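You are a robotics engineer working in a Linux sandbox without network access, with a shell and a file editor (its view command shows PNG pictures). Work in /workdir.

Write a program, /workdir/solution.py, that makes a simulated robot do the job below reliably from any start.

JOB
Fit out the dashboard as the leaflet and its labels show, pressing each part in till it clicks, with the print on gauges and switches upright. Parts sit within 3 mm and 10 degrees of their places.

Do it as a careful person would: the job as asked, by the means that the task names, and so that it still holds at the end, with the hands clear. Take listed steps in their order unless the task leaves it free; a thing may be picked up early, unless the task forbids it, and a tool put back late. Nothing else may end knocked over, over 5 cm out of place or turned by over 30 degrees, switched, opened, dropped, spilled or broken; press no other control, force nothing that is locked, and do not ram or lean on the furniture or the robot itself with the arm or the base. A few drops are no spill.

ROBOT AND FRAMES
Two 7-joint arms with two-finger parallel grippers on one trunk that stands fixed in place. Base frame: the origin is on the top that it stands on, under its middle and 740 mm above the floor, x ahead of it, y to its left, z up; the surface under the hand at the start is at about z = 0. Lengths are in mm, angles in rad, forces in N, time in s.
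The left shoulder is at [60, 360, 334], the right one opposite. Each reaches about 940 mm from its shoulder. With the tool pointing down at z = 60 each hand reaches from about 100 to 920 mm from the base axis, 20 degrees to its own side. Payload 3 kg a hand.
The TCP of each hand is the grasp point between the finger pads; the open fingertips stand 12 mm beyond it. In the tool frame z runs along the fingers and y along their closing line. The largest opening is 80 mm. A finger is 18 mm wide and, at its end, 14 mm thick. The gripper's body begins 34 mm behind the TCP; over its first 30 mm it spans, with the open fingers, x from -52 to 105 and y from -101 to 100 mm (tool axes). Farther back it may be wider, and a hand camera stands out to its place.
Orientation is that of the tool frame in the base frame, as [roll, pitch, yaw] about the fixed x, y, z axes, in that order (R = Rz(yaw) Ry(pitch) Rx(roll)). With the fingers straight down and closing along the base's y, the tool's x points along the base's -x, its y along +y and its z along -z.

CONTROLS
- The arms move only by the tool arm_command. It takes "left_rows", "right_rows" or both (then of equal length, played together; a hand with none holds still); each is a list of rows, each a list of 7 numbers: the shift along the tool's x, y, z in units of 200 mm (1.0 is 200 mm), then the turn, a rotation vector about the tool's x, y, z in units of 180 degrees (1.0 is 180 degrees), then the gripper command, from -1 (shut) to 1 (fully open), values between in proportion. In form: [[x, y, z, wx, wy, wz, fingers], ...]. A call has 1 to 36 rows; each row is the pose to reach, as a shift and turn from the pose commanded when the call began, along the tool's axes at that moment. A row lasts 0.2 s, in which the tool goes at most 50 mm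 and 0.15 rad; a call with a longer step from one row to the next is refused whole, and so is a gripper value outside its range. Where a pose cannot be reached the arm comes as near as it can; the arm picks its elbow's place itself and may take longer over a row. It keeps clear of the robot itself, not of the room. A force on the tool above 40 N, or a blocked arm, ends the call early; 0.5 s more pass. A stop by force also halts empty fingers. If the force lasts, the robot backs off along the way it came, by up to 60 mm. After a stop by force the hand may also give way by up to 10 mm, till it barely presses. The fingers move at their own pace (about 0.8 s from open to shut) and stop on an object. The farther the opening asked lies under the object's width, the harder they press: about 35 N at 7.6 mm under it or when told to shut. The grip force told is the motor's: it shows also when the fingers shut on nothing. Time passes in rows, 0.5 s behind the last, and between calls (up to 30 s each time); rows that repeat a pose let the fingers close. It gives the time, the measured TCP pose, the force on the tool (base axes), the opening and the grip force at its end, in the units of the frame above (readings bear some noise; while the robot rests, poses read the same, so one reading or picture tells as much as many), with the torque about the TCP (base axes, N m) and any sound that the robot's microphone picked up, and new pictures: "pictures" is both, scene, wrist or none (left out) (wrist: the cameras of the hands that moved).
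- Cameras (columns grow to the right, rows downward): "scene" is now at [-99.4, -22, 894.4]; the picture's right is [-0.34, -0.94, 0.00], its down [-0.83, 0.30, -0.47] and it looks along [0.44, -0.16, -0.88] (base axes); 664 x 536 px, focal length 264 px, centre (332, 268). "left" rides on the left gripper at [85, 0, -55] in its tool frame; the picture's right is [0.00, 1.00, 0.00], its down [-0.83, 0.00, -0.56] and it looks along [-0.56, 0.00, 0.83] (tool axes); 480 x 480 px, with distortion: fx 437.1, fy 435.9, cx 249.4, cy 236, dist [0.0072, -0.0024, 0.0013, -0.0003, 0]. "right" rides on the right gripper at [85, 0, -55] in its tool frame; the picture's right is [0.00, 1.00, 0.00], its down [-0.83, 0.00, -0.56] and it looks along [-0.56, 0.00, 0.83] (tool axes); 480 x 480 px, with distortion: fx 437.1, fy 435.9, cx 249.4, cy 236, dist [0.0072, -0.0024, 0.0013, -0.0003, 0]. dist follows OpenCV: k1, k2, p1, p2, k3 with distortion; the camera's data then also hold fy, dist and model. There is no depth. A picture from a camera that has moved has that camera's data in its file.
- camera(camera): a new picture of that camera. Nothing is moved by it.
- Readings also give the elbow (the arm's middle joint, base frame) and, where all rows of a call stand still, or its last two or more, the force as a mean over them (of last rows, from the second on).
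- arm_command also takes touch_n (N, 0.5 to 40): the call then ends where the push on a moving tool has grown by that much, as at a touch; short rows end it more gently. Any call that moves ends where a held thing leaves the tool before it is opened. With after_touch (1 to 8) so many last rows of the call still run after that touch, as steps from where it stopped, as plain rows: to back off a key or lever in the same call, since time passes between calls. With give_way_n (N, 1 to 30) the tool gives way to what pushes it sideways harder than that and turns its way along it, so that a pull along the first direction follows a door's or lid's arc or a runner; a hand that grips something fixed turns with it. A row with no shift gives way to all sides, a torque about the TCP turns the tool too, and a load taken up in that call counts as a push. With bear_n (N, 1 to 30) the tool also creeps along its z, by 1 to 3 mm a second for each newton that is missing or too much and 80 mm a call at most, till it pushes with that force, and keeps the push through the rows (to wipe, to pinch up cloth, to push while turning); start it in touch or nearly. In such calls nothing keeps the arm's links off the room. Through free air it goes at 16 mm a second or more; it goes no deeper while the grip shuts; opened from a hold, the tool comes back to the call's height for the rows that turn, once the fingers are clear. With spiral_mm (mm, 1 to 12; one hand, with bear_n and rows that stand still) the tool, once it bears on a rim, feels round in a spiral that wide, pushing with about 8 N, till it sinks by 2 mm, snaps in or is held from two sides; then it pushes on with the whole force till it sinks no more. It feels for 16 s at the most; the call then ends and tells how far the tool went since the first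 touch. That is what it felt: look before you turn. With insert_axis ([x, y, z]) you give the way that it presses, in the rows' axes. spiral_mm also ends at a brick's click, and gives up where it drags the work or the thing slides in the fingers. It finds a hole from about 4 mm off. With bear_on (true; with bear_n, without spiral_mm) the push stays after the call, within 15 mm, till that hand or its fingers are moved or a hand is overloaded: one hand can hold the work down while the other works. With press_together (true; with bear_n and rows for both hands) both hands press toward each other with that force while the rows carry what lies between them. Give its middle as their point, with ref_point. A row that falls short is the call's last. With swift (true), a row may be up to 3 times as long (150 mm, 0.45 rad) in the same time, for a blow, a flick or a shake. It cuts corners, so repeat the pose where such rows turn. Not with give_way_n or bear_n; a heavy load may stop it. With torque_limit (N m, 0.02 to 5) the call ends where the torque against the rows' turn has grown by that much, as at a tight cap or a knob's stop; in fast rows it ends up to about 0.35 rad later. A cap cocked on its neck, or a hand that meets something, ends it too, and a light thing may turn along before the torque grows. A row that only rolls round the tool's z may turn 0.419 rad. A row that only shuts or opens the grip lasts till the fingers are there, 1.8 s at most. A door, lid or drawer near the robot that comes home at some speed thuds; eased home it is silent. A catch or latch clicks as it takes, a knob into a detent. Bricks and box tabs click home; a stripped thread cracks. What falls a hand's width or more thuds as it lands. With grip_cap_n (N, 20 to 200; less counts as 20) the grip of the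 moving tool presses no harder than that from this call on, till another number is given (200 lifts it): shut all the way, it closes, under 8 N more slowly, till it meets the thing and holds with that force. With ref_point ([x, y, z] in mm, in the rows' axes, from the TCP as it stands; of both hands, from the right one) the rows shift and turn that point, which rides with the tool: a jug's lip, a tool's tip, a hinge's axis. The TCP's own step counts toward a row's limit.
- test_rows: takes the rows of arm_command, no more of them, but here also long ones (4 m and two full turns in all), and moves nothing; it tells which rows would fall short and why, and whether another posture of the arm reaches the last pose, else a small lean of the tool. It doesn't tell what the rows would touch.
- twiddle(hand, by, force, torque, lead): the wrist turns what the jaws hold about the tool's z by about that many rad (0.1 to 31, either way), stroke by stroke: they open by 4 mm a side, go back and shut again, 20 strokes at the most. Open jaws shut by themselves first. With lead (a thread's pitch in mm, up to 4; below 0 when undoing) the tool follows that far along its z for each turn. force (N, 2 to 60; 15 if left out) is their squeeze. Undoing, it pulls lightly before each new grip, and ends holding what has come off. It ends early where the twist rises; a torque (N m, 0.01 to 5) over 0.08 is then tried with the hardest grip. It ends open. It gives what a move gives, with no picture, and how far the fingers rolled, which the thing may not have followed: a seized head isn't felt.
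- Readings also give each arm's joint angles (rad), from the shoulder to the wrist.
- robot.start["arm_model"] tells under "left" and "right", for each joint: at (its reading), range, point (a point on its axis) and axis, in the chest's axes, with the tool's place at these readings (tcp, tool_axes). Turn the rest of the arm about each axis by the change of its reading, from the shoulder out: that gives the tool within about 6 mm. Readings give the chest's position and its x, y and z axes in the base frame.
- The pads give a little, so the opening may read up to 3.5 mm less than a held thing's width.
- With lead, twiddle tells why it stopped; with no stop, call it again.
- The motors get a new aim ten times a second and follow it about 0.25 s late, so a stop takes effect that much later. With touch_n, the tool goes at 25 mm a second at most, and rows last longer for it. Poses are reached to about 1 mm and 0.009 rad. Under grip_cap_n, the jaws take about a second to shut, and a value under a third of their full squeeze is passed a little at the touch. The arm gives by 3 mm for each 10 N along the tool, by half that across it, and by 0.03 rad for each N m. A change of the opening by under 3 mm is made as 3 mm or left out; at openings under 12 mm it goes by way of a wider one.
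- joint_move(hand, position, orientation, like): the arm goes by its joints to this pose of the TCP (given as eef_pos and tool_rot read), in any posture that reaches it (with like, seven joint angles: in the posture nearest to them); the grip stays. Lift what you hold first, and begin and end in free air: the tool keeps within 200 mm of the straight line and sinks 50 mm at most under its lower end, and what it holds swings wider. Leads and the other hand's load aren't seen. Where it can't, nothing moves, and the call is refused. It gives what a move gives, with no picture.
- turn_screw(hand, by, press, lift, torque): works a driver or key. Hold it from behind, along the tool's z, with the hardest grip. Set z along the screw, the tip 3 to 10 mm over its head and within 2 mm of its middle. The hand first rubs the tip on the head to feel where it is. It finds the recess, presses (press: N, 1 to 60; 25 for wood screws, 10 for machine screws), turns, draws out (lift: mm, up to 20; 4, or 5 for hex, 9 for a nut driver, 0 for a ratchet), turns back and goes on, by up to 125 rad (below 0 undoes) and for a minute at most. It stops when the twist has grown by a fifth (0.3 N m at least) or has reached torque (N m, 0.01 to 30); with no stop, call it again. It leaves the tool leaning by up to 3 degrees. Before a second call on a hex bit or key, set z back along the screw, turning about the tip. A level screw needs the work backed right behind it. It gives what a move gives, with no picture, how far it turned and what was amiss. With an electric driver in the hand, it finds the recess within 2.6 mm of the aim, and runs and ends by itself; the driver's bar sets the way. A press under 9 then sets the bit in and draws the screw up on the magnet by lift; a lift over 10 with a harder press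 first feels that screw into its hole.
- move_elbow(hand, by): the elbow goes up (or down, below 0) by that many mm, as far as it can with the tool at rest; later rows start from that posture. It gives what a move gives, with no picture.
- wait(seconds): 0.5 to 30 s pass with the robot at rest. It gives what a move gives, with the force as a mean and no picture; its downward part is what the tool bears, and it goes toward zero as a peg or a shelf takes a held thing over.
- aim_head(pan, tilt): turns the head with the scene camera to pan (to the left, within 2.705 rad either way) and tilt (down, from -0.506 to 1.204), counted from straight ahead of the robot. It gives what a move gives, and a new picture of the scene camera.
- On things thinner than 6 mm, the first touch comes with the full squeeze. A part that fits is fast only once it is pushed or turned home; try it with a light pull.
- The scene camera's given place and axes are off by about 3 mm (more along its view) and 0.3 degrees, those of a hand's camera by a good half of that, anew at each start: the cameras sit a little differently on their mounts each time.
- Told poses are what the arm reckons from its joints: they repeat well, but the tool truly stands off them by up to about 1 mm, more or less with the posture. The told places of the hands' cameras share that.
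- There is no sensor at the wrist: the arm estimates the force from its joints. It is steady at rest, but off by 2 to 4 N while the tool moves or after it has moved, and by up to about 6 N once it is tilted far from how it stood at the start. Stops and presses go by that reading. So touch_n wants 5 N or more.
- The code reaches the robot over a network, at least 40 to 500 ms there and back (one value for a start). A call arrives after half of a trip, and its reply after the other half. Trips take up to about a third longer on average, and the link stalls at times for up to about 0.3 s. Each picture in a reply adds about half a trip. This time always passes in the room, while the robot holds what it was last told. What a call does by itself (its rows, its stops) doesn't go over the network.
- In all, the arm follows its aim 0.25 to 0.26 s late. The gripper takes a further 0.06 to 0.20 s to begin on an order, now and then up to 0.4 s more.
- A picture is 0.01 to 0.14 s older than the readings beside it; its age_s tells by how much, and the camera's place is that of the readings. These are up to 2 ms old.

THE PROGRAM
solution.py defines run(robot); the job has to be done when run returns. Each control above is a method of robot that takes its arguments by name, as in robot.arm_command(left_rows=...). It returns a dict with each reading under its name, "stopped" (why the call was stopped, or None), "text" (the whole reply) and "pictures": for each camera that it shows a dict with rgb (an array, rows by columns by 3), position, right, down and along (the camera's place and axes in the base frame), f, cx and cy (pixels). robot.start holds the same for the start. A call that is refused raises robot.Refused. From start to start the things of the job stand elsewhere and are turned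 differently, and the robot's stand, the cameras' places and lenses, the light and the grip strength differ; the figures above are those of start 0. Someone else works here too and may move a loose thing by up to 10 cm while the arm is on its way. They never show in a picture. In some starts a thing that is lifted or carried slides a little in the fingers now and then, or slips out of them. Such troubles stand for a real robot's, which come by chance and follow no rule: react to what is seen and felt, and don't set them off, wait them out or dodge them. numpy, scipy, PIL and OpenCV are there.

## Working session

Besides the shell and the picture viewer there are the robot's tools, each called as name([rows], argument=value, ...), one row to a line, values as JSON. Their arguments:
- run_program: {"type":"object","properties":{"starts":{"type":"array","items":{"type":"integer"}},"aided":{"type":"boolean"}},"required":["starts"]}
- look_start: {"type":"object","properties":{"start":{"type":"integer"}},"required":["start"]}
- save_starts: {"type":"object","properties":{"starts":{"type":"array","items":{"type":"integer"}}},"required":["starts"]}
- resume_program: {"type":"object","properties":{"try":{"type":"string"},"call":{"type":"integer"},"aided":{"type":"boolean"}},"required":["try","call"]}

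Start 0 reads:
time_s: 0.0
left_eef_pos: [563.2, -70.4, 365.8]
left_tool_rot: [-3.141, 0.0, -3.141]
left_contact_force: [0.0, 0.0, 0.0]
left_moment: [0.0, 0.0, 0.0]
left_opening: 80.0
left_finger_force: 0.0
left_joint angles: [0.642, 0.339, 0.079, 1.525, -0.028, 1.278, 0.724]
left_elbow: [201.8, 245.9, 604.9]
right_eef_pos: [368.0, -494.1, 305.3]
right_tool_rot: [3.138, 0.0, -3.14]
right_contact_force: [0.0, 0.0, 0.0]
right_moment: [0.0, 0.0, 0.0]
right_opening: 80.0
right_finger_force: 0.2
right_joint angles: [-0.454, -0.648, 0.04, 2.749, 0.031, 1.042, -0.44]
right_elbow: [-51.0, -302.0, 635.8]
chest position: [-0.1, -0.0, 334.1]
chest axes: [[1.0, 0.0002, 0.0], [-0.0002, 1.0, 0.0], [0.0, 0.0, 1.0]]
head pan, tilt: [-0.349, 1.08]
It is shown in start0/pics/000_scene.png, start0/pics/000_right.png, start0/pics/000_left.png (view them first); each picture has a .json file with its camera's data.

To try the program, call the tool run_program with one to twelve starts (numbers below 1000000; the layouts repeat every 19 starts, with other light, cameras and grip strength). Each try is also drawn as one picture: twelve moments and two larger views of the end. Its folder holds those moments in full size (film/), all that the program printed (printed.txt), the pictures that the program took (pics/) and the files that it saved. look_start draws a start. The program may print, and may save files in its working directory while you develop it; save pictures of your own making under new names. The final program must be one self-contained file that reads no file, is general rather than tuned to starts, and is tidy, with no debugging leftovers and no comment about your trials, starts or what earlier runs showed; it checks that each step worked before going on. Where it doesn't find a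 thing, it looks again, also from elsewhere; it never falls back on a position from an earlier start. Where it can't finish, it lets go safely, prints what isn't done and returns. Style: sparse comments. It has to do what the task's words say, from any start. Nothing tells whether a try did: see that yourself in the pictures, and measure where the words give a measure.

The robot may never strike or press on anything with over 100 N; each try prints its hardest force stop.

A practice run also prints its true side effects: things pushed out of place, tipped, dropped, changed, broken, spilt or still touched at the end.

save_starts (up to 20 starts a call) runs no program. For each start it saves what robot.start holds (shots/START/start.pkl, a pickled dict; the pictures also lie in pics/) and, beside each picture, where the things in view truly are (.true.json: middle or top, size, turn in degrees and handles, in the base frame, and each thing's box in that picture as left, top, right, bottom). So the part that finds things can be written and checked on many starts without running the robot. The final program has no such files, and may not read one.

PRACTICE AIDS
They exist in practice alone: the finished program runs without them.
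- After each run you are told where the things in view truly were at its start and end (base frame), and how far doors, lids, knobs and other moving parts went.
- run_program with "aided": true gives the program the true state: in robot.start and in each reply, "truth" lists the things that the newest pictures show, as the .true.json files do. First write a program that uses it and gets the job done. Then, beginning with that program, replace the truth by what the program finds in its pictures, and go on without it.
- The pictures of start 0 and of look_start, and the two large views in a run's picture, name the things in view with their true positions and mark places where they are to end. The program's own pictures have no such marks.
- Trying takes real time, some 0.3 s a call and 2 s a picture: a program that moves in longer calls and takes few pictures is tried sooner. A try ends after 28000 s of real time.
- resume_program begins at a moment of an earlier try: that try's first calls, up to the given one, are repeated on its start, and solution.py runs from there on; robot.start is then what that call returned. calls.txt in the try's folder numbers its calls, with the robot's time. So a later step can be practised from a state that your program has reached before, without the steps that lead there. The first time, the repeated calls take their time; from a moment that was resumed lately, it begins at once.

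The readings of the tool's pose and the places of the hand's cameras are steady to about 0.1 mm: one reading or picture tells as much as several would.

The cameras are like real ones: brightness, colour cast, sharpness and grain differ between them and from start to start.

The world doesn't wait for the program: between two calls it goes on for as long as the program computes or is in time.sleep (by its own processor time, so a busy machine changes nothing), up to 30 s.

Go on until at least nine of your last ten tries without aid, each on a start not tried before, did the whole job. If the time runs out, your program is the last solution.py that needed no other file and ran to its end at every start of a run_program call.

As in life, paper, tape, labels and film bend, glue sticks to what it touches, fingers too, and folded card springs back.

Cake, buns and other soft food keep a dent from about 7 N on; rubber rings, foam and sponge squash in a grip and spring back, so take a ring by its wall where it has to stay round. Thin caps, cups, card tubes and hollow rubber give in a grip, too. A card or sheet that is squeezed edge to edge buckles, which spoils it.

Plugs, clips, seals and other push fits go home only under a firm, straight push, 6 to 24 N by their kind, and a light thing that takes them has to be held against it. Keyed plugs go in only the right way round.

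```bash
cd /workdir; ls -laR . | head -50; cat start0/pics/*.json; nproc; free -g; python3 -V
```

```text
.:
total 16
drwxr-xr-x  4 agent agent 4096 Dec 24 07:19 .
drwxr-xr-x 22 root  root  4096 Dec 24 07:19 ..
drwxr-xr-x  2 agent agent 4096 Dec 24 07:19 pics
drwxr-xr-x  3 agent agent 4096 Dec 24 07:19 start0

./pics:
total 8
drwxr-xr-x 2 agent agent 4096 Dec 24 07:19 .
drwxr-xr-x 4 agent agent 4096 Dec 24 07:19 ..

./start0:
total 12
drwxr-xr-x 3 agent agent 4096 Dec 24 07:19 .
drwxr-xr-x 4 agent agent 4096 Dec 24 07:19 ..
drwxr-xr-x 2 agent agent 4096 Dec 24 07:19 pics

./start0/pics:
total 1180
drwxr-xr-x 2 agent agent   4096 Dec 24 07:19 .
drwxr-xr-x 3 agent agent   4096 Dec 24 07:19 ..
-rw-r--r-- 1 agent agent    271 Jan  1  1970 000_left.json
-rw-r--r-- 1 agent agent 346144 Jan  1  1970 000_left.png
-rw-r--r-- 1 agent agent    272 Jan  1  1970 000_right.json
-rw-r--r-- 1 agent agent 329726 Jan  1  1970 000_right.png
-rw-r--r-- 1 agent agent    194 Jan  1  1970 000_scene.json
-rw-r--r-- 1 agent agent 505350 Jan  1  1970 000_scene.png
{"position": [478.2, -70.1, 420.0], "right": [0.0012, 1.0, 0.0014], "down": [0.8274, -0.0018, 0.5616], "along": [0.5616, 0.0005, -0.8274], "f": 437.1, "cx": 249.4, "cy": 236.0, "fy": 435.9, "dist": [0.0072, -0.0024, 0.0013, -0.0003, 0], "model": "radial", "age_s": 0.014}{"position": [283.5, -494.6, 359.9], "right": [-0.0003, 1.0, 0.0059], "down": [0.8275, -0.0031, 0.5615], "along": [0.5615, 0.005, -0.8275], "f": 437.1, "cx": 249.4, "cy": 236.0, "fy": 435.9, "dist": [0.0072, -0.0024, 0.0013, -0.0003, 0], "model": "radial", "age_s": 0.015}{"position": [-99.4, -22.0, 894.4], "right": [-0.3413, -0.94, 0.0], "down": [-0.8292, 0.3011, -0.4709], "along": [0.4426, -0.1607, -0.8822], "f": 264.1, "cx": 332.0, "cy": 268.0, "age_s": 0.037}2
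               total        used        free      shared  buff/cache   available
Mem:               3           0           3           0           0           3
Swap:              0           0           0
Python 3.13.15
```

View /workdir/start0/pics/000_scene.png

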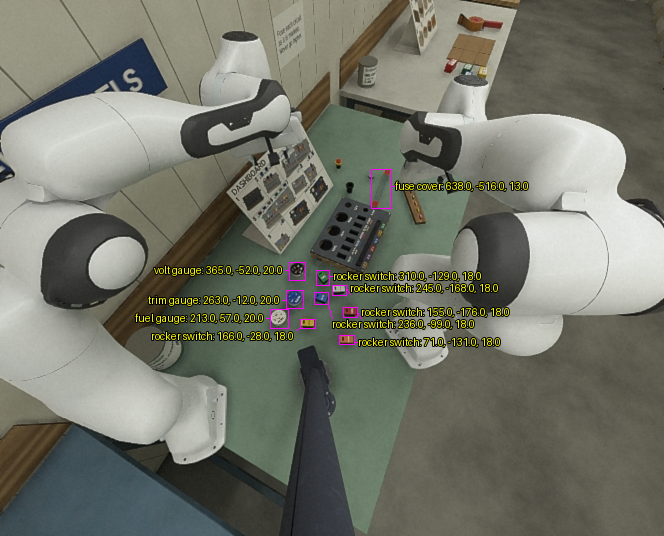

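View /workdir/start0/pics/000_right.png

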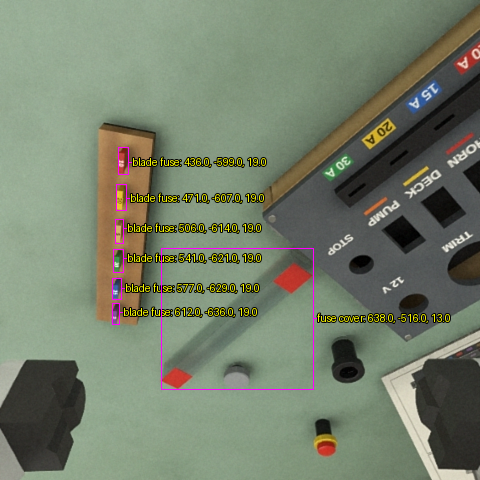

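View /workdir/start0/pics/000_left.png

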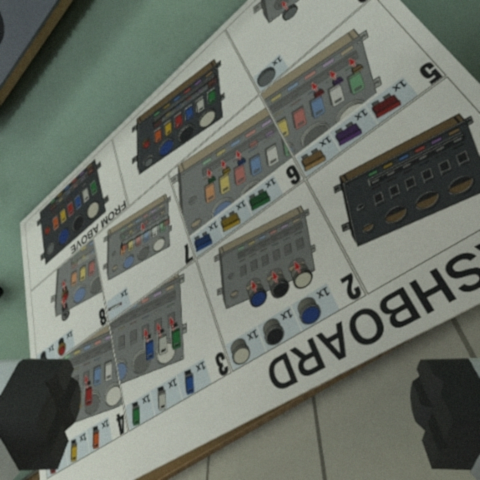

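save_starts(starts=[0,1,2,3,4,5,6,7,8,9,10,11,12,13,14,15,16,17,18])

```text
shots/0: start.pkl, pics/000_scene.true.json, pics/000_right.true.json, pics/000_left.true.json
shots/1: start.pkl, pics/000_scene.true.json, pics/000_right.true.json, pics/000_left.true.json
shots/2: start.pkl, pics/000_scene.true.json, pics/000_right.true.json, pics/000_left.true.json
shots/3: start.pkl, pics/000_scene.true.json, pics/000_right.true.json, pics/000_left.true.json
shots/4: start.pkl, pics/000_scene.true.json, pics/000_right.true.json, pics/000_left.true.json
shots/5: start.pkl, pics/000_scene.true.json, pics/000_right.true.json, pics/000_left.true.json
shots/6: start.pkl, pics/000_scene.true.json, pics/000_right.true.json, pics/000_left.true.json
shots/7: start.pkl, pics/000_scene.true.json, pics/000_right.true.json, pics/000_left.true.json
shots/8: start.pkl, pics/000_scene.true.json, pics/000_right.true.json, pics/000_left.true.json
shots/9: start.pkl, pics/000_scene.true.json, pics/000_right.true.json, pics/000_left.true.json
shots/10: start.pkl, pics/000_scene.true.json, pics/000_right.true.json, pics/000_left.true.json
shots/11: start.pkl, pics/000_scene.true.json, pics/000_right.true.json, pics/000_left.true.json
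shots/12: start.pkl, pics/000_scene.true.json, pics/000_right.true.json, pics/000_left.true.json
shots/13: start.pkl, pics/000_scene.true.json, pics/000_right.true.json, pics/000_left.true.json
shots/14: start.pkl, pics/000_scene.true.json, pics/000_right.true.json, pics/000_left.true.json
shots/15: start.pkl, pics/000_scene.true.json, pics/000_right.true.json, pics/000_left.true.json
shots/16: start.pkl, pics/000_scene.true.json, pics/000_right.true.json, pics/000_left.true.json
shots/17: start.pkl, pics/000_scene.true.json, pics/000_right.true.json, pics/000_left.true.json
shots/18: start.pkl, pics/000_scene.true.json, pics/000_right.true.json, pics/000_left.true.json
```

look_start(start=1)

```text
time_s: 0.0
left_eef_pos: [563.9, -100.7, 268.2]
left_tool_rot: [-3.141, 0.0, 3.142]
left_contact_force: [0.0, 0.0, 0.0]
left_moment: [0.0, 0.0, 0.0]
left_opening: 80.0
left_finger_force: 0.0
left_joint angles: [0.675, 0.469, 0.079, 1.581, -0.04, 1.093, 0.764]
left_elbow: [224.9, 220.0, 579.1]
right_eef_pos: [462.9, -486.8, 311.3]
right_tool_rot: [-3.141, 0.0, -3.142]
right_contact_force: [0.0, 0.0, 0.0]
right_moment: [0.0, 0.0, 0.0]
right_opening: 80.0
right_finger_force: 0.0
right_joint angles: [-0.318, -0.354, 0.012, 2.503, 0.005, 0.993, -0.309]
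right_elbow: [30.0, -349.1, 658.9]
chest position: [0.0, 0.1, 334.0]
chest axes: [[1.0, 0.0002, 0.0], [-0.0002, 1.0, 0.0], [0.0, 0.0, 1.0]]
head pan, tilt: [-0.255, 1.079]
pictures: runs/002_start1/pics/000_scene.png, runs/002_start1/pics/000_right.png, runs/002_start1/pics/000_left.png
```

```bash
cd /workdir; ls shots/0 shots/0/pics runs runs/*; cat shots/0/pics/000_scene.true.json; echo; cat shots/0/pics/000_right.true.json; echo;  cat shots/0/pics/000_left.true.json; python3 -c "
import pickle
d=pickle.load(open('shots/0/start.pkl','rb'))
for k,v in d.items():
    if k=='pictures':
        for c in v: print(c,{a:(b if a!='rgb' else b.shape) for a,b in v[c].items()})
    else: print(k,v)
"; pip list 2>/dev/null
```

```text
runs:
002_start1

runs/002_start1:
pics

shots/0:
pics
start.pkl

shots/0/pics:
000_left.json
000_left.png
000_left.true.json
000_right.json
000_right.png
000_right.true.json
000_scene.json
000_scene.png
000_scene.true.json
{"time_s": 0.0, "things": [{"name": "fuel gauge", "centre": [213.0, 57.0, 20.0], "size": [58.0, 58.0, 40.0], "yaw": -62.0, "tilt": 0, "foot_top_z": [0.0, 40.0], "box": [270, 309, 288, 328]}, {"name": "volt gauge", "centre": [365.0, -52.0, 20.0], "size": [58.0, 58.0, 40.0], "yaw": -32.0, "tilt": 0, "foot_top_z": [0.0, 40.0], "box": [289, 262, 305, 280]}, {"name": "trim gauge", "centre": [263.0, -12.0, 20.0], "size": [58.0, 58.0, 40.0], "yaw": -48.0, "tilt": 0, "foot_top_z": [0.0, 40.0], "box": [286, 290, 303, 308]}, {"name": "rocker switch", "centre": [310.0, -129.0, 18.0], "size": [25.0, 47.0, 36.0], "yaw": -73.0, "tilt": 0, "foot_top_z": [0.0, 37.0], "box": [316, 270, 329, 285]}, {"name": "blade fuse", "centre": [506.0, -614.0, 19.0], "size": [19.0, 5.0, 19.0], "yaw": -12.0, "tilt": 0, "foot_top_z": [10.0, 29.0]}, {"name": "rocker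 switch", "centre": [245.0, -168.0, 18.0], "size": [25.0, 47.0, 36.0], "yaw": -16.0, "tilt": 0, "foot_top_z": [0.0, 37.0], "box": [332, 285, 346, 295]}, {"name": "blade fuse", "centre": [612.0, -636.0, 19.0], "size": [19.0, 5.0, 19.0], "yaw": -12.0, "tilt": 0, "foot_top_z": [10.0, 29.0]}, {"name": "rocker switch", "centre": [236.0, -99.0, 18.0], "size": [25.0, 47.0, 36.0], "yaw": -39.0, "tilt": 0, "foot_top_z": [0.0, 37.0], "box": [314, 292, 328, 304]}, {"name": "blade fuse", "centre": [436.0, -599.0, 19.0], "size": [19.0, 5.0, 19.0], "yaw": -12.0, "tilt": 0, "foot_top_z": [10.0, 29.0]}, {"name": "rocker switch", "centre": [155.0, -176.0, 18.0], "size": [25.0, 47.0, 36.0], "yaw": -22.0, "tilt": 0, "foot_top_z": [0.0, 37.0], "box": [343, 307, 357, 317]}, {"name": "blade fuse", "centre": [577.0, -629.0, 19.0], "size": [19.0, 5.0, 19.0], "yaw": -12.0, "tilt": 0, "foot_top_z": [10.0, 29.0]}, {"name": "rocker switch", "centre": [166.0, -28.0, 18.0], "size": [25.0, 47.0, 36.0], "yaw": -20.0, "tilt": 0, "foot_top_z": [0.0, 37.0], "box": [300, 319, 315, 328]}, {"name": "blade fuse", "centre": [471.0, -607.0, 19.0], "size": [19.0, 5.0, 19.0], "yaw": -12.0, "tilt": 0, "foot_top_z": [10.0, 29.0]}, {"name": "rocker switch", "centre": [71.0, -131.0, 18.0], "size": [25.0, 47.0, 36.0], "yaw": -20.0, "tilt": 0, "foot_top_z": [0.0, 37.0], "box": [339, 335, 354, 344]}, {"name": "blade fuse", "centre": [541.0, -621.0, 19.0], "size": [19.0, 5.0, 19.0], "yaw": -12.0, "tilt": 0, "foot_top_z": [10.0, 29.0]}, {"name": "fuse cover", "centre": [638.0, -516.0, 13.0], "size": [231.0, 25.0, 26.0], "yaw": -40.0, "tilt": 0, "foot_top_z": [0.0, 26.0], "box": [371, 169, 391, 208]}]}
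{"time_s": 0.0, "things": [{"name": "fuel gauge", "centre": [213.0, 57.0, 20.0], "size": [58.0, 58.0, 40.0], "yaw": -62.0, "tilt": 0, "foot_top_z": [0.0, 40.0]}, {"name": "volt gauge", "centre": [365.0, -52.0, 20.0], "size": [58.0, 58.0, 40.0], "yaw": -32.0, "tilt": 0, "foot_top_z": [0.0, 40.0]}, {"name": "trim gauge", "centre": [263.0, -12.0, 20.0], "size": [58.0, 58.0, 40.0], "yaw": -48.0, "tilt": 0, "foot_top_z": [0.0, 40.0]}, {"name": "rocker switch", "centre": [310.0, -129.0, 18.0], "size": [25.0, 47.0, 36.0], "yaw": -73.0, "tilt": 0, "foot_top_z": [0.0, 37.0]}, {"name": "blade fuse", "centre": [506.0, -614.0, 19.0], "size": [19.0, 5.0, 19.0], "yaw": -12.0, "tilt": 0, "foot_top_z": [10.0, 29.0], "box": [115, 219, 123, 243]}, {"name": "rocker switch", "centre": [245.0, -168.0, 18.0], "size": [25.0, 47.0, 36.0], "yaw": -16.0, "tilt": 0, "foot_top_z": [0.0, 37.0]}, {"name": "blade fuse", "centre": [612.0, -636.0, 19.0], "size": [19.0, 5.0, 19.0], "yaw": -12.0, "tilt": 0, "foot_top_z": [10.0, 29.0], "box": [112, 303, 119, 324]}, {"name": "rocker switch", "centre": [236.0, -99.0, 18.0], "size": [25.0, 47.0, 36.0], "yaw": -39.0, "tilt": 0, "foot_top_z": [0.0, 37.0]}, {"name": "blade fuse", "centre": [436.0, -599.0, 19.0], "size": [19.0, 5.0, 19.0], "yaw": -12.0, "tilt": 0, "foot_top_z": [10.0, 29.0], "box": [118, 147, 128, 174]}, {"name": "rocker switch", "centre": [155.0, -176.0, 18.0], "size": [25.0, 47.0, 36.0], "yaw": -22.0, "tilt": 0, "foot_top_z": [0.0, 37.0]}, {"name": "blade fuse", "centre": [577.0, -629.0, 19.0], "size": [19.0, 5.0, 19.0], "yaw": -12.0, "tilt": 0, "foot_top_z": [10.0, 29.0], "box": [112, 278, 121, 299]}, {"name": "rocker switch", "centre": [166.0, -28.0, 18.0], "size": [25.0, 47.0, 36.0], "yaw": -20.0, "tilt": 0, "foot_top_z": [0.0, 37.0]}, {"name":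 "blade fuse", "centre": [471.0, -607.0, 19.0], "size": [19.0, 5.0, 19.0], "yaw": -12.0, "tilt": 0, "foot_top_z": [10.0, 29.0], "box": [116, 184, 126, 210]}, {"name": "rocker switch", "centre": [71.0, -131.0, 18.0], "size": [25.0, 47.0, 36.0], "yaw": -20.0, "tilt": 0, "foot_top_z": [0.0, 37.0]}, {"name": "blade fuse", "centre": [541.0, -621.0, 19.0], "size": [19.0, 5.0, 19.0], "yaw": -12.0, "tilt": 0, "foot_top_z": [10.0, 29.0], "box": [113, 249, 123, 272]}, {"name": "fuse cover", "centre": [638.0, -516.0, 13.0], "size": [231.0, 25.0, 26.0], "yaw": -40.0, "tilt": 0, "foot_top_z": [0.0, 26.0], "box": [161, 248, 313, 389]}]}
{"time_s": 0.0, "things": [{"name": "fuel gauge", "centre": [213.0, 57.0, 20.0], "size": [58.0, 58.0, 40.0], "yaw": -62.0, "tilt": 0, "foot_top_z": [0.0, 40.0]}, {"name": "volt gauge", "centre": [365.0, -52.0, 20.0], "size": [58.0, 58.0, 40.0], "yaw": -32.0, "tilt": 0, "foot_top_z": [0.0, 40.0]}, {"name": "trim gauge", "centre": [263.0, -12.0, 20.0], "size": [58.0, 58.0, 40.0], "yaw": -48.0, "tilt": 0, "foot_top_z": [0.0, 40.0]}, {"name": "rocker switch", "centre": [310.0, -129.0, 18.0], "size": [25.0, 47.0, 36.0], "yaw": -73.0, "tilt": 0, "foot_top_z": [0.0, 37.0]}, {"name": "blade fuse", "centre": [506.0, -614.0, 19.0], "size": [19.0, 5.0, 19.0], "yaw": -12.0, "tilt": 0, "foot_top_z": [10.0, 29.0]}, {"name": "rocker switch", "centre": [245.0, -168.0, 18.0], "size": [25.0, 47.0, 36.0], "yaw": -16.0, "tilt": 0, "foot_top_z": [0.0, 37.0]}, {"name": "blade fuse", "centre": [612.0, -636.0, 19.0], "size": [19.0, 5.0, 19.0], "yaw": -12.0, "tilt": 0, "foot_top_z": [10.0, 29.0]}, {"name": "rocker switch", "centre": [236.0, -99.0, 18.0], "size": [25.0, 47.0, 36.0], "yaw": -39.0, "tilt": 0, "foot_top_z": [0.0, 37.0]}, {"name": "blade fuse", "centre": [436.0, -599.0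, 19.0], "size": [19.0, 5.0, 19.0], "yaw": -12.0, "tilt": 0, "foot_top_z": [10.0, 29.0]}, {"name": "rocker switch", "centre": [155.0, -176.0, 18.0], "size": [25.0, 47.0, 36.0], "yaw": -22.0, "tilt": 0, "foot_top_z": [0.0, 37.0]}, {"name": "blade fuse", "centre": [577.0, -629.0, 19.0], "size": [19.0, 5.0, 19.0], "yaw": -12.0, "tilt": 0, "foot_top_z": [10.0, 29.0]}, {"name": "rocker switch", "centre": [166.0, -28.0, 18.0], "size": [25.0, 47.0, 36.0], "yaw": -20.0, "tilt": 0, "foot_top_z": [0.0, 37.0]}, {"name": "blade fuse", "centre": [471.0, -607.0, 19.0], "size": [19.0, 5.0, 19.0], "yaw": -12.0, "tilt": 0, "foot_top_z": [10.0, 29.0]}, {"name": "rocker switch", "centre": [71.0, -131.0, 18.0], "size": [25.0, 47.0, 36.0], "yaw": -20.0, "tilt": 0, "foot_top_z": [0.0, 37.0]}, {"name": "blade fuse", "centre": [541.0, -621.0, 19.0], "size": [19.0, 5.0, 19.0], "yaw": -12.0, "tilt": 0, "foot_top_z": [10.0, 29.0]}, {"name": "fuse cover", "centre": [638.0, -516.0, 13.0], "size": [231.0, 25.0, 26.0], "yaw": -40.0, "tilt": 0, "foot_top_z": [0.0, 26.0]}]}stopped None
text time_s: 0.0
left_eef_pos: [563.2, -70.4, 365.8]
left_tool_rot: [-3.141, 0.0, -3.141]
left_contact_force: [0.0, 0.0, 0.0]
left_moment: [0.0, 0.0, 0.0]
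left_opening: 80.0
left_finger_force: 0.0
left_joint angles: [0.642, 0.339, 0.079, 1.525, -0.028, 1.278, 0.724]
left_elbow: [201.8, 245.9, 604.9]
right_eef_pos: [368.0, -494.1, 305.3]
right_tool_rot: [3.138, 0.0, -3.14]
right_contact_force: [0.0, 0.0, 0.0]
right_moment: [0.0, 0.0, 0.0]
right_opening: 80.0
right_finger_force: 0.2
right_joint angles: [-0.454, -0.648, 0.04, 2.749, 0.031, 1.042, -0.44]
right_elbow: [-51.0, -302.0, 635.8]
chest position: [-0.1, -0.0, 334.1]
chest axes: [[1.0, 0.0002, 0.0], [-0.0002, 1.0, 0.0], [0.0, 0.0, 1.0]]
head pan, tilt: [-0.349, 1.08]
time_s 0.0
left_eef_pos [563.2, -70.4, 365.8]
left_tool_rot [-3.141, 0.0, -3.141]
left_contact_force [0.0, 0.0, 0.0]
left_moment [0.0, 0.0, 0.0]
left_opening 80.0
left_finger_force 0.0
left_joint angles [0.642, 0.339, 0.079, 1.525, -0.028, 1.278, 0.724]
left_elbow [201.8, 245.9, 604.9]
right_eef_pos [368.0, -494.1, 305.3]
right_tool_rot [3.138, 0.0, -3.14]
right_contact_force [0.0, 0.0, 0.0]
right_moment [0.0, 0.0, 0.0]
right_opening 80.0
right_finger_force 0.2
right_joint angles [-0.454, -0.648, 0.04, 2.749, 0.031, 1.042, -0.44]
right_elbow [-51.0, -302.0, 635.8]
chest position [-0.1, -0.0, 334.1]
chest axes [[1.0, 0.0002, 0.0], [-0.0002, 1.0, 0.0], [0.0, 0.0, 1.0]]
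head pan, tilt [-0.349, 1.08]
scene {'position': array([-99.4, -22. , 894.4]), 'right': array([-0.3413, -0.94  ,  0.    ]), 'down': array([-0.8292,  0.3011, -0.4709]), 'along': array([ 0.4426, -0.1607, -0.8822]), 'f': 264.1, 'cx': 332.0, 'cy': 268.0, 'age_s': 0.037, 'rgb': (536, 664, 3)}
right {'position': array([ 283.5, -494.6,  359.9]), 'right': array([-3.0e-04,  1.0e+00,  5.9e-03]), 'down': array([ 0.8275, -0.0031,  0.5615]), 'along': array([ 0.5615,  0.005 , -0.8275]), 'f': 437.1, 'cx': 249.4, 'cy': 236.0, 'fy': 435.9, 'dist': array([ 0.0072, -0.0024,  0.0013, -0.0003,  0.    ]), 'model': 'radial', 'age_s': 0.015, 'rgb': (480, 480, 3)}
left {'position': array([478.2, -70.1, 420. ]), 'right': array([0.0012, 1.    , 0.0014]), 'down': array([ 0.8274, -0.0018,  0.5616]), 'along': array([ 5.616e-01,  5.000e-04, -8.274e-01]), 'f': 437.1, 'cx': 249.4, 'cy': 236.0, 'fy': 435.9, 'dist': array([ 0.0072, -0.0024,  0.0013, -0.0003,  0.    ]), 'model': 'radial', 'age_s': 0.014, 'rgb': (480, 480, 3)}
arm_model {'left': {'at': [0.64158, 0.33912, 0.07889, 1.52577, -0.0274, 1.27793, 0.72396], 'range': [[-2.86234, 2.86234], [-1.72788, 1.72788], [-2.86234, 2.86234], [0.10472, 3.03687], [-2.86234, 2.86234], [-0.57596, 3.12414], [-3.64774, 2.07694]], 'point': [[60.0, 360.0, 0.0], [60.0, 360.0, 0.0], [144.2, 297.1, 298.0], [202.5, 245.5, 270.7], [497.2, -12.1, 238.7], [497.2, -12.1, 238.7], [563.2, -70.4, 131.7]], 'axis': [[0.0, 0.0, -1.0], [0.5984, 0.8012, 0.0], [-0.2665, 0.1991, -0.9431], [0.6562, 0.7542, -0.0262], [-0.7173, 0.6341, 0.2888], [0.6623, 0.7492, 0.0], [0.0, 0.0, 1.0]], 'slides': [False, False, False, False, False, False, False], 'tcp': [563.2, -70.4, 31.7], 'tool_axes': [[-1.0, 0.0, 0.0], [0.0, 1.0, 0.0], [0.0, 0.0, -1.0]]}, 'right': {'at': [-0.45326, -0.64752, 0.03962, 2.74889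, 0.03211, 1.04231, -0.43912], 'range': [[-2.86234, 2.86234], [-1.72788, 1.72788], [-2.86234, 2.86234], [0.10472, 3.03687], [-2.86234, 2.86234], [-0.57596, 3.12414], [-3.64774, 2.07694]], 'point': [[60.0, -360.0, 0.0], [60.0, -360.0, 0.0], [-111.4, -276.5, 252.1], [-50.8, -302.4, 301.8], [288.2, -457.7, 178.5], [288.2, -457.7, 178.5], [367.9, -494.5, 71.3]], 'axis': [[0.0, 0.0, 1.0], [0.4379, 0.899, 0.0], [-0.5423, 0.2641, 0.7976], [0.4091, 0.9122, -0.0239], [0.7819, -0.3639, -0.5062], [0.4239, 0.9057, 0.0037], [-0.0005, 0.0043, -1.0]], 'slides': [False, False, False, False, False, False, False], 'tcp': [367.8, -494.1, -28.7], 'tool_axes': [[-1.0, -0.0013, 0.0005], [-0.0013, 1.0, 0.0043], [-0.0005, 0.0043, -1.0]]}}
```

View /workdir/runs/002_start1/pics/000_scene.png

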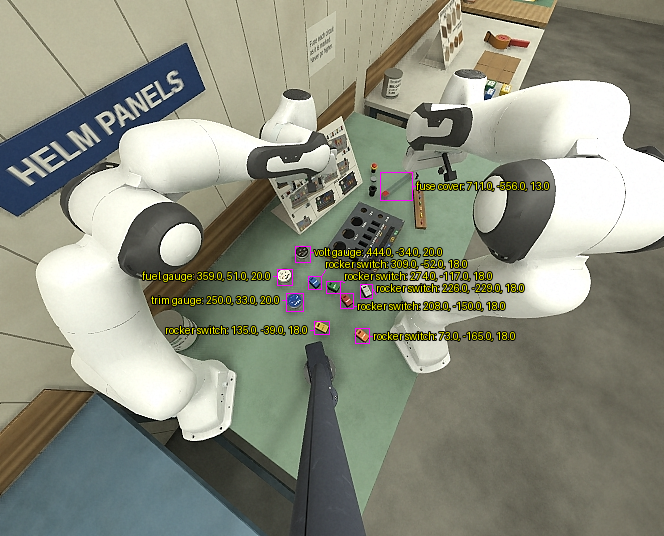

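```bash
cd /workdir; mkdir -p v; cat > sheet.py <<'E'
import pickle, numpy as np, cv2
ims=[]
for s in range(19):
    d=pickle.load(open(f'shots/{s}/start.pkl','rb'))
    im=d['pictures']['scene']['rgb'][:,:,::-1].copy()
    im=im[90:400,190:480].copy()
    cv2.putText(im,str(s),(5,25),0,0.8,(0,0,255),2)
    ims.append(im)
    print(s,d['head pan, tilt'],d['left_eef_pos'],d['right_eef_pos'],d['pictures']['scene']['position'],d['pictures']['scene']['f'], d['pictures']['right']['f'])
ims.append(ims[0]*0)
cv2.imwrite('v/sheet.png',np.vstack([np.hstack(ims[i*5:i*5+5]) for i in range(4)]))
E
python3 sheet.py
```

```text
0 [-0.349, 1.08] [563.2, -70.4, 365.8] [368.0, -494.1, 305.3] [-99.4 -22.  894.4] 264.1 437.1
1 [-0.255, 1.079] [563.9, -100.7, 268.2] [462.9, -486.8, 311.3] [-97.5 -16.2 894.5] 253.7 437.1
2 [-0.311, 1.075] [601.3, -22.3, 277.7] [192.7, -758.3, 281.1] [-98.2 -19.9 894.8] 285.5 437.1
3 [-0.374, 1.07] [484.6, -7.3, 366.0] [411.8, -546.2, 311.4] [-99.3 -23.8 895.1] 279.9 437.1
4 [-0.253, 1.066] [555.9, -67.1, 293.1] [456.6, -492.8, 306.2] [-96.7 -16.4 895.3] 256.5 437.1
5 [-0.283, 1.058] [478.4, -80.8, 362.7] [433.3, -542.5, 367.6] [-96.6 -18.4 895.9] 323.7 437.1
6 [-0.604, 0.993] [484.6, -25.6, 286.6] [448.6, -509.9, 367.6] [-102.3  -39.8  900.3] 254.7 437.1
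7 [-0.386, 1.075] [555.6, -67.6, 330.0] [477.6, -510.0, 271.6] [-100.   -24.4  894.8] 260.8 437.1
8 [-0.37, 1.063] [541.4, -59.4, 317.5] [192.3, -758.5, 333.9] [-98.8 -23.7 895.5] 290.8 437.1
9 [-0.33, 1.075] [538.1, -15.9, 361.3] [694.1, -359.7, 240.0] [-98.7 -21.  894.7] 301.2 437.1
10 [-0.293, 1.096] [597.2, -45.7, 280.4] [432.0, -518.7, 367.6] [-99.3 -18.3 893.4] 322.8 437.1
11 [-0.377, 1.073] [569.4, -96.8, 284.8] [443.4, -477.5, 358.7] [-99.7 -23.9 894.8] 344.9 437.1
12 [0.309, 1.052] [404.2, 550.8, 367.1] [560.9, 15.7, 301.8] [-96.8  20.2 896.3] 249.6 437.1
13 [-0.314, 1.073] [552.1, -60.0, 258.7] [693.9, -359.9, 259.2] [-98.3 -20.  894.8] 309.6 437.1
14 [-0.239, 1.086] [629.2, -85.1, 265.9] [192.4, -758.4, 348.9] [-97.7 -15.3 894.1] 327.8 437.1
15 [-0.335, 1.066] [609.5, -95.0, 265.7] [460.8, -489.0, 315.4] [-98.2 -21.6 895.2] 303.3 437.1
16 [-0.41, 1.094] [538.5, -91.8, 270.1] [451.9, -497.2, 322.1] [-101.8  -25.3  893.5] 277.2 437.1
17 [-0.421, 1.091] [587.4, -107.2, 337.5] [414.9, -563.1, 367.2] [-101.8  -26.1  893.7] 308.2 437.1
18 [-0.503, 0.956] [485.2, -2.9, 302.3] [192.9, -758.2, 361.6] [-96.7 -34.9 902.9] 254.3 437.1
```

View /workdir/v/sheet.png

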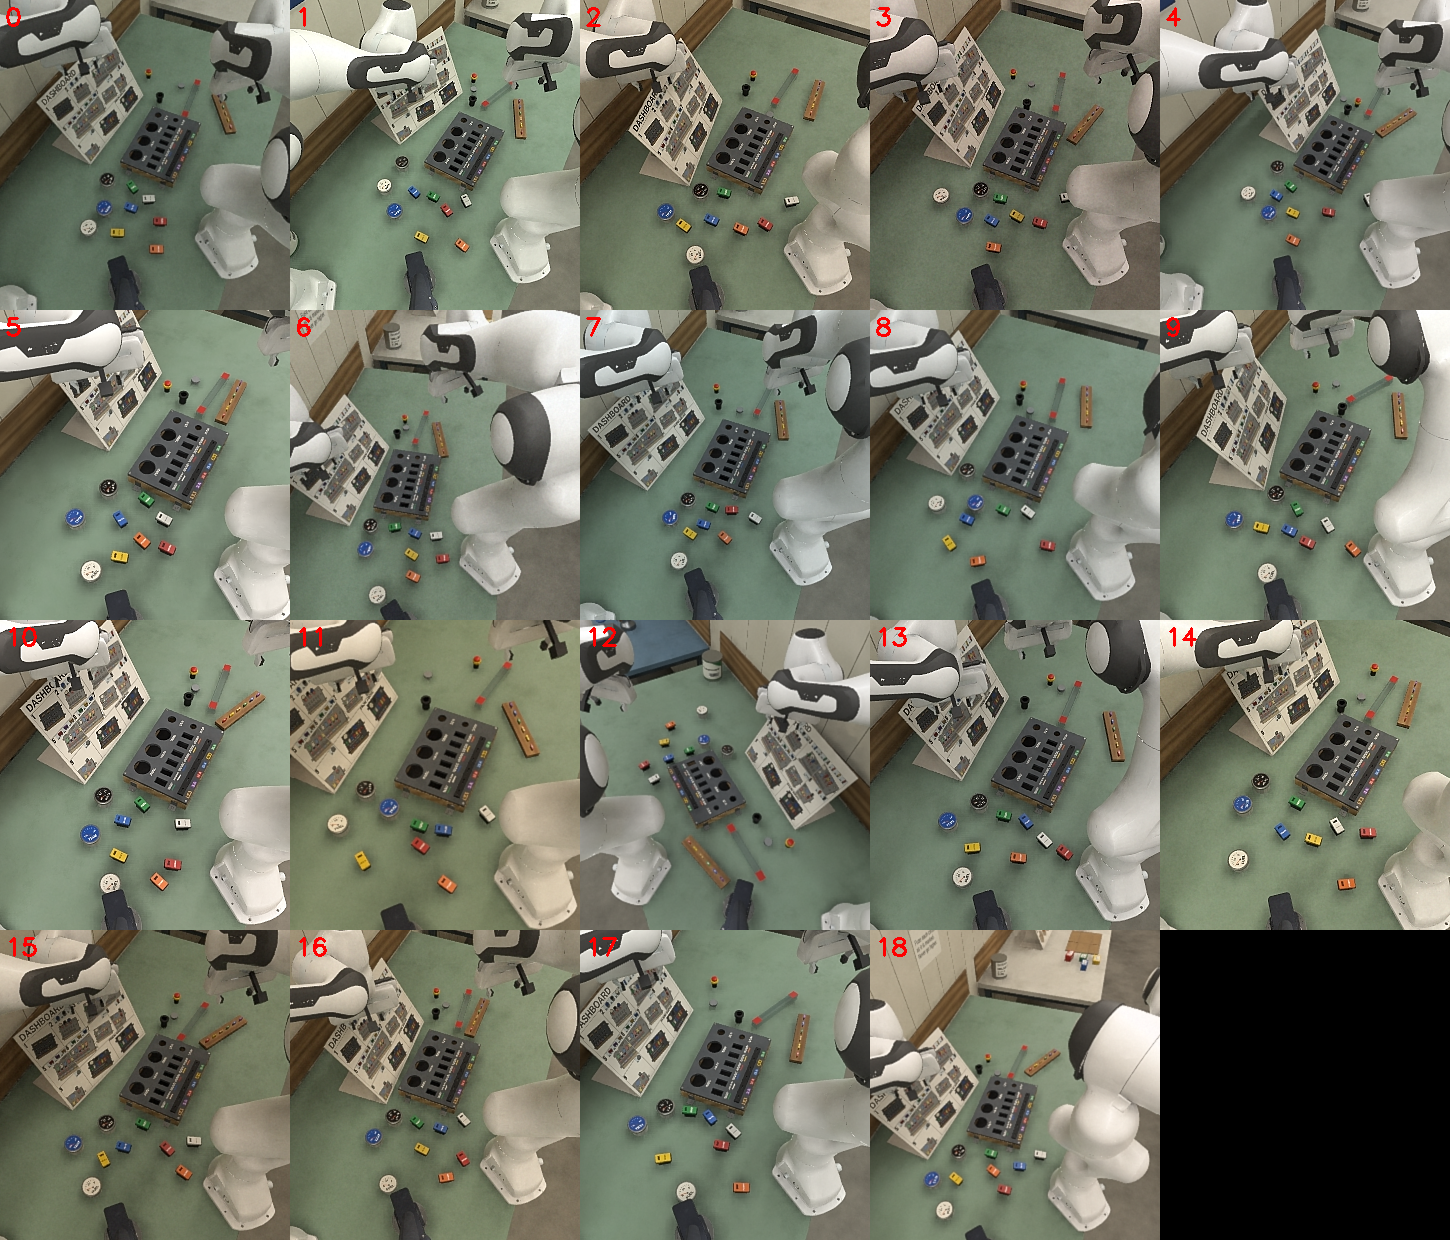

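```bash
cd /workdir; cat > lib0.py <<'E'
import pickle, numpy as np, cv2, json
def proj(pic,P):
    P=np.asarray(P,float); d=P-np.asarray(pic['position'])
    z=d@np.asarray(pic['along']); z=np.where(z<1,1e-3,z); x=d@np.asarray(pic['right'])/z; y=d@np.asarray(pic['down'])/z
    if 'dist' in pic:
        k1,k2,p1,p2,k3=pic['dist']; r2=x*x+y*y; g=1+k1*r2+k2*r2*r2+k3*r2**3
        x,y=x*g+2*p1*x*y+p2*(r2+2*x*x), y*g+p1*(r2+2*y*y)+2*p2*x*y
    return np.stack([pic['f']*x+pic['cx'],pic.get('fy',pic['f'])*y+pic['cy']],-1)
def ortho(pic,x0,x1,y0,y1,z,s=1.0):
    xs=np.arange(x0,x1,s); ys=np.arange(y1,y0,-s)
    X,Y=np.meshgrid(xs,ys); uv=proj(pic,np.stack([X,Y,X*0+z],-1)).astype(np.float32)
    return cv2.remap(pic['rgb'],uv[...,0],uv[...,1],cv2.INTER_CUBIC)
def start(s): return pickle.load(open(f'shots/{s}/start.pkl','rb'))
def save(n,rgb): cv2.imwrite('v/'+n+'.png',np.ascontiguousarray(rgb[:,:,::-1]) if rgb.ndim==3 else rgb)
E
python3 -c "
from lib0 import *
ims=[]
for s,(y0,y1) in ((0,(-800,400)),(12,(-400,800))):
    im=ortho(start(s)['pictures']['scene'],-100,1000,y0,y1,20,1.5)
    for x in range(0,1000,100):
        for y in range(y0,y1,100):
            cv2.circle(im,(int((x+100)/1.5),int((y1-y)/1.5)),2,(255,255,0) if x and y else (255,0,0),-1)
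    ims.append(im)
save('o',np.hstack(ims))
for s in range(19):
    t=json.load(open(f'shots/{s}/pics/000_scene.true.json'))['things']
    print(s,' '.join('%s(%d,%d,%d)'%(a['name'][:2]+a['name'].split()[-1][0],*a['centre'][:2],a['yaw']) for a in t if 'blade' not in a['name']), [(a['centre'][:2],a['yaw']) for a in t if 'blade' in a['name']][:1])
"; cat shots/*/pics/*.true.json | grep -o '"name": "[^"]*"' | sort | uniq -c
```

```text
0 fug(213,57,-62) vog(365,-52,-32) trg(263,-12,-48) ros(310,-129,-73) ros(245,-168,-16) ros(236,-99,-39) ros(155,-176,-22) ros(166,-28,-20) ros(71,-131,-20) fuc(638,-516,-40) [([506.0, -614.0], -12.0)]
1 fug(359,51,-35) vog(444,-34,-56) trg(250,33,-52) ros(274,-117,-43) ros(226,-229,-80) ros(309,-52,-59) ros(208,-150,-68) ros(135,-39,-40) ros(73,-165,-54) fuc(711,-556,-61) [([538.0, -588.0], -21.0)]
2 fug(127,-1,-11) vog(329,-74,-46) trg(290,54,-53) ros(303,-148,-33) ros(205,-353,-6) ros(222,-80,-42) ros(156,-239,-52) ros(230,11,-53) ros(165,-160,-41) fuc(704,-549,-48) [([592.0, -630.0], -38.0)]
3 fug(357,50,-66) vog(331,-83,-48) trg(260,-4,-41) ros(280,-135,-31) ros(203,-348,-10) ros(216,-81,-50) ros(152,-225,-39) ros(200,-163,-52) ros(130,-57,-30) fuc(663,-544,-34) [([464.0, -557.0], -59.0)]
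4 fug(345,71,-41) vog(431,-57,-13) trg(250,13,-49) ros(338,-88,-55) ros(213,-355,-84) ros(314,-27,-46) ros(203,-196,-26) ros(232,-71,-39) ros(135,-48,-39) fuc(690,-581,-42) [([535.0, -604.0], -68.0)]
5 fug(158,50,-55) vog(393,-52,-21) trg(322,64,-48) ros(327,-152,-54) ros(251,-184,-45) ros(286,-61,-72) ros(166,-165,-41) ros(177,-33,-26) ros(205,-104,-58) fuc(684,-514,-48) [([625.0, -557.0], -44.0)]
6 fug(129,16,-76) vog(360,-76,-53) trg(288,-20,-43) ros(307,-148,-21) ros(190,-255,-26) ros(243,-197,-59) ros(109,-225,-27) ros(182,-144,-66) ros(115,-109,-58) fuc(700,-520,-48) [([575.0, -549.0], -25.0)]
7 fug(133,31,-26) vog(331,-68,-49) trg(287,12,-25) ros(273,-140,-45) ros(175,-263,-56) ros(223,-87,-40) ros(235,-200,-21) ros(209,-32,-55) ros(150,-137,-64) fuc(696,-567,-47) [([542.0, -575.0], -24.0)]
8 fug(378,55,-16) vog(466,-78,-63) trg(334,-66,-54) ros(280,-142,-47) ros(242,-214,-60) ros(291,-22,-44) ros(116,-227,-34) ros(235,53,-74) ros(149,-12,-10) fuc(674,-533,-37) [([583.0, -620.0], -29.0)]
9 fug(115,10,-37) vog(349,-86,-45) trg(304,61,-21) ros(279,-133,-81) ros(196,-204,-79) ros(218,-88,-45) ros(165,-127,-45) ros(255,-10,-32) ros(102,-247,-68) fuc(684,-578,-74) poo(617,-428,-62) ouc(763,-465,-22) stb(761,-374,-44) pal(619,-68,-28) fus(532,-632,-24) []
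10 fug(109,1,-31) vog(369,-44,-39) trg(260,20,-74) ros(312,-148,-63) ros(217,-242,-15) ros(278,-79,-30) ros(113,-175,-25) ros(179,-41,-41) ros(79,-124,-59) fuc(693,-564,-38) [([569.0, -580.0], -66.0)]
11 fug(349,67,-81) vog(426,-34,-19) trg(344,-78,-55) ros(267,-137,-41) ros(229,-324,-75) ros(230,-193,-29) ros(210,-119,-57) ros(227,34,-79) ros(90,-145,-58) fuc(678,-572,-54) [([457.0, -564.0], -7.0)]
12 fug(818,421,-124) vog(612,226,-115) trg(638,346,-165) ros(564,391,-142) ros(374,474,-130) ros(495,462,-139) ros(428,548,-126) ros(575,518,-150) ros(683,534,-134) fuc(192,28,-133) poo(327,19,-168) ouc(254,-44,-117) stb(268,-120,-167) pal(557,-62,-138) []
13 fug(146,43,-30) vog(360,-63,-71) trg(325,44,-67) ros(294,-123,-31) ros(179,-213,-65) ros(253,-181,-70) ros(126,-256,-59) ros(222,-5,-10) ros(152,-123,-25) fuc(676,-511,-40) poo(721,-339,-31) ouc(763,-510,-58) stb(812,-481,-62) pal(691,-91,-40) fus(485,-600,-18) []
14 fug(203,88,-14) vog(434,-16,-37) trg(368,51,-16) ros(341,-107,-43) ros(239,-201,-74) ros(260,-45,-65) ros(199,-281,-15) ros(215,-125,-31) ros(74,-179,-7) fuc(689,-505,-45) [([633.0, -589.0], -34.0)]
15 fug(158,44,-55) vog(339,-52,-56) trg(305,63,-48) ros(302,-161,-43) ros(193,-291,-22) ros(247,-79,-33) ros(197,-204,-65) ros(228,-10,-81) ros(111,-223,-56) fuc(661,-498,-51) [([575.0, -575.0], -72.0)]
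16 fug(120,24,-81) vog(327,-69,-35) trg(283,16,-46) ros(280,-135,-63) ros(224,-284,-73) ros(227,-199,-45) ros(102,-221,-81) ros(183,-113,-51) ros(69,-147,-13) fuc(702,-522,-39) [([630.0, -546.0], -45.0)]
17 fug(109,-19,-63) vog(382,-55,-44) trg(360,44,-75) ros(342,-120,-28) ros(222,-216,-71) ros(295,-169,-76) ros(196,-164,-34) ros(228,7,-14) ros(59,-163,-25) fuc(622,-582,-72) [([452.0, -589.0], -39.0)]
18 fug(184,60,-28) vog(357,-59,-63) trg(302,62,-40) ros(294,-163,-44) ros(201,-321,-38) ros(200,-231,-34) ros(151,-143,-42) ros(267,-12,-65) ros(229,-140,-65) fuc(671,-492,-49) poo(708,-303,-45) [([613.0, -586.0], -74.0)]
    285 "name": "blade fuse"
     57 "name": "fuel gauge"
     57 "name": "fuse cover"
      6 "name": "fuse stand"
      9 "name": "outlet cap"
      9 "name": "panel leaflet"
     12 "name": "power outlet"
    342 "name": "rocker switch"
      9 "name": "stop button"
     57 "name": "trim gauge"
     57 "name": "volt gauge"
```

View /workdir/v/o.png

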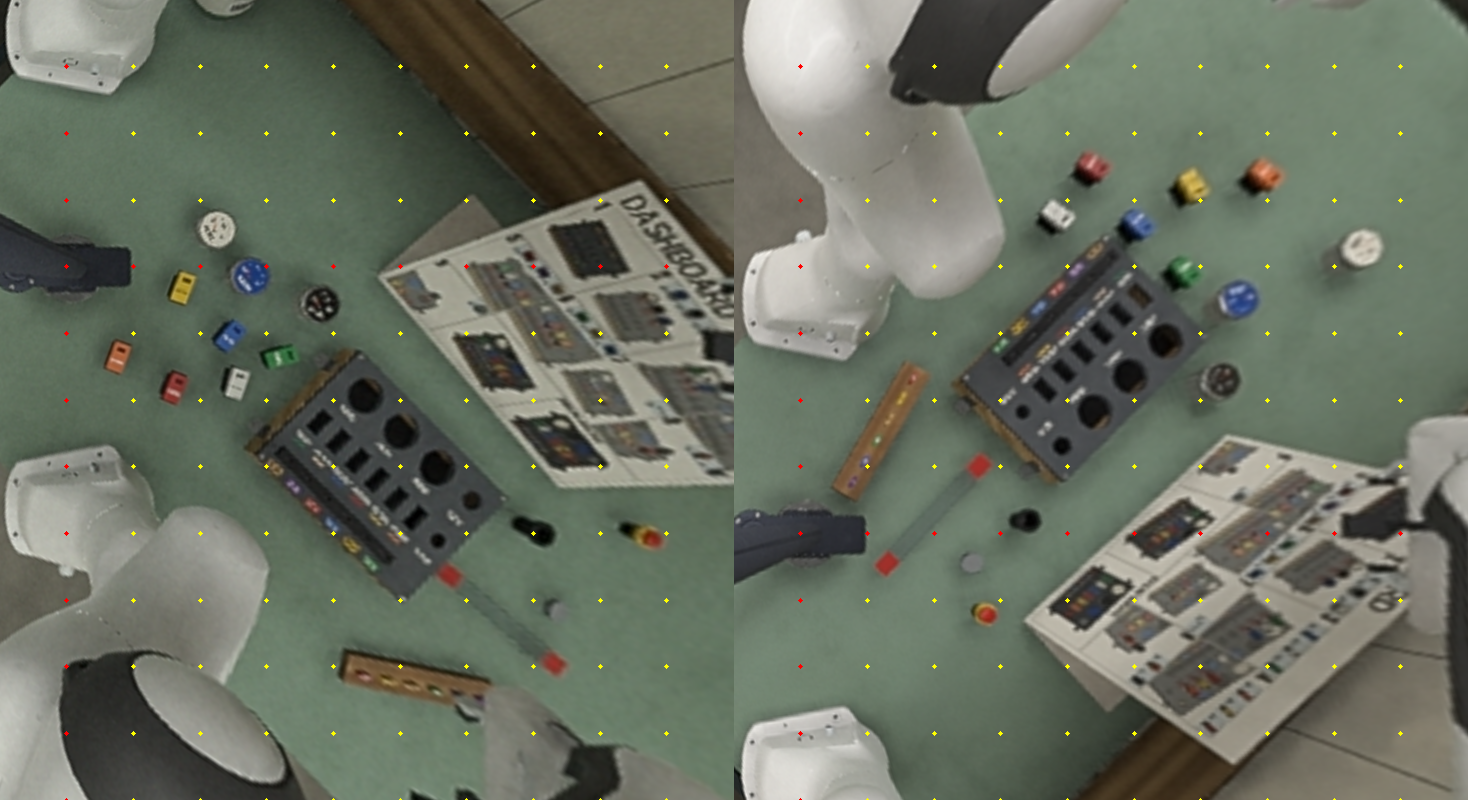

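```bash
cd /workdir; python3 -c "
import json
for s in (9,12):
  for a in json.load(open(f'shots/{s}/pics/000_scene.true.json'))['things']:
    if a['name'] in ('power outlet','outlet cap','stop button','panel leaflet','fuse stand'): print(a)
"
cat > solution.py <<'E'
import numpy as np, pickle
from scipy.spatial.transform import Rotation as Rot
def run(robot):
    S={'r':robot.start}
    def pose(h):
        r=S['r']; return np.array(r[h+'_eef_pos']),Rot.from_euler('xyz',r[h+'_tool_rot']).as_matrix()
    def move(h,p,R,g=1,pictures=None):
        p0,R0=pose(h); d=R0.T@(np.array(p,float)-p0); w=Rot.from_matrix(R0.T@R).as_rotvec()
        n=int(max(np.linalg.norm(d)/45,np.linalg.norm(w)/0.14))+1
        rows=[[*(d*k/n/200),*(w*k/n/np.pi),g] for k in range(1,n+1)]
        kw={h+'_rows':rows}
        if pictures: kw['pictures']=pictures
        r=robot.arm_command(**kw); S['r']=r
        print(h,np.round(p),r[h+'_eef_pos'],r['stopped'],np.round(r[h+'_joint angles'],2),r['time_s'])
        return r
    def down(yaw,tilt=0):
        return Rot.from_euler('z',yaw,degrees=True).as_matrix()@np.diag([-1.,1,-1])@Rot.from_euler('y',tilt,degrees=True).as_matrix()
    CAM=np.array([85,0,-55.]); AL=np.array([-0.5615,0,0.8275])
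    shots=[]
    def look(h,target,dist,yaw,tilt):
        R=down(yaw,tilt); p=np.array(target,float)-R@(AL*dist+CAM)
        move(h,p,R); r=robot.camera(camera=h); shots.append(r['pictures'][h])
    move('left',[400,300,400],down(0))
    look('right',[660,-90,200],420,45,-25)
    look('right',[590,-10,200],260,45,-25)
    look('right',[730,-160,200],260,45,-25)
    look('right',[460,-310,50],400,45,34)
    print(S['r']['text'])
    look('right',[400,-250,50],230,45,34)
    look('right',[520,-370,50],230,45,34)
    look('right',[460,-310,50],300,45,0)
    look('right',[740,-440,20],300,20,10)
    look('right',[520,-620,20],220,20,10)
    look('right',[260,-70,20],300,45,10)
    pickle.dump(shots,open('shots.pkl','wb'))
E
```

```text
{'name': 'power outlet', 'centre': [617.0, -428.0, 22.0], 'size': [36.0, 36.0, 44.0], 'yaw': -62.0, 'tilt': 0, 'foot_top_z': [0.0, 44.0], 'box': [367, 182, 377, 196]}
{'name': 'outlet cap', 'centre': [763.0, -465.0, 9.0], 'size': [32.0, 31.0, 18.0], 'yaw': -22.0, 'tilt': 0, 'foot_top_z': [0.0, 18.0], 'box': [362, 160, 370, 168]}
{'name': 'stop button', 'centre': [761.0, -374.0, 22.0], 'size': [31.0, 30.0, 44.0], 'yaw': -44.0, 'tilt': 0, 'foot_top_z': [0.0, 44.0], 'box': [342, 162, 350, 174]}
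{'name': 'panel leaflet', 'centre': [619.0, -68.0, 133.0], 'size': [420.0, 193.0, 265.0], 'yaw': -28.0, 'tilt': 0, 'foot_top_z': [0.0, 265.0], 'box': [227, 138, 317, 271]}
{'name': 'fuse stand', 'centre': [532.0, -632.0, 8.0], 'size': [222.0, 44.0, 16.0], 'yaw': -24.0, 'tilt': 0, 'foot_top_z': [0.0, 16.0], 'box': [421, 172, 438, 220]}
{'name': 'power outlet', 'centre': [327.0, 19.0, 22.0], 'size': [36.0, 36.0, 44.0], 'yaw': -168.0, 'tilt': 0, 'foot_top_z': [0.0, 44.0], 'box': [362, 283, 372, 294]}
{'name': 'outlet cap', 'centre': [254.0, -44.0, 9.0], 'size': [32.0, 31.0, 18.0], 'yaw': -117.0, 'tilt': 0, 'foot_top_z': [0.0, 18.0], 'box': [374, 307, 383, 316]}
{'name': 'stop button', 'centre': [268.0, -120.0, 22.0], 'size': [31.0, 30.0, 44.0], 'yaw': -167.0, 'tilt': 0, 'foot_top_z': [0.0, 44.0], 'box': [395, 308, 404, 318]}
{'name': 'panel leaflet', 'centre': [557.0, -62.0, 133.0], 'size': [420.0, 193.0, 265.0], 'yaw': -138.0, 'tilt': 0, 'foot_top_z': [0.0, 265.0], 'box': [355, 185, 468, 300]}
```

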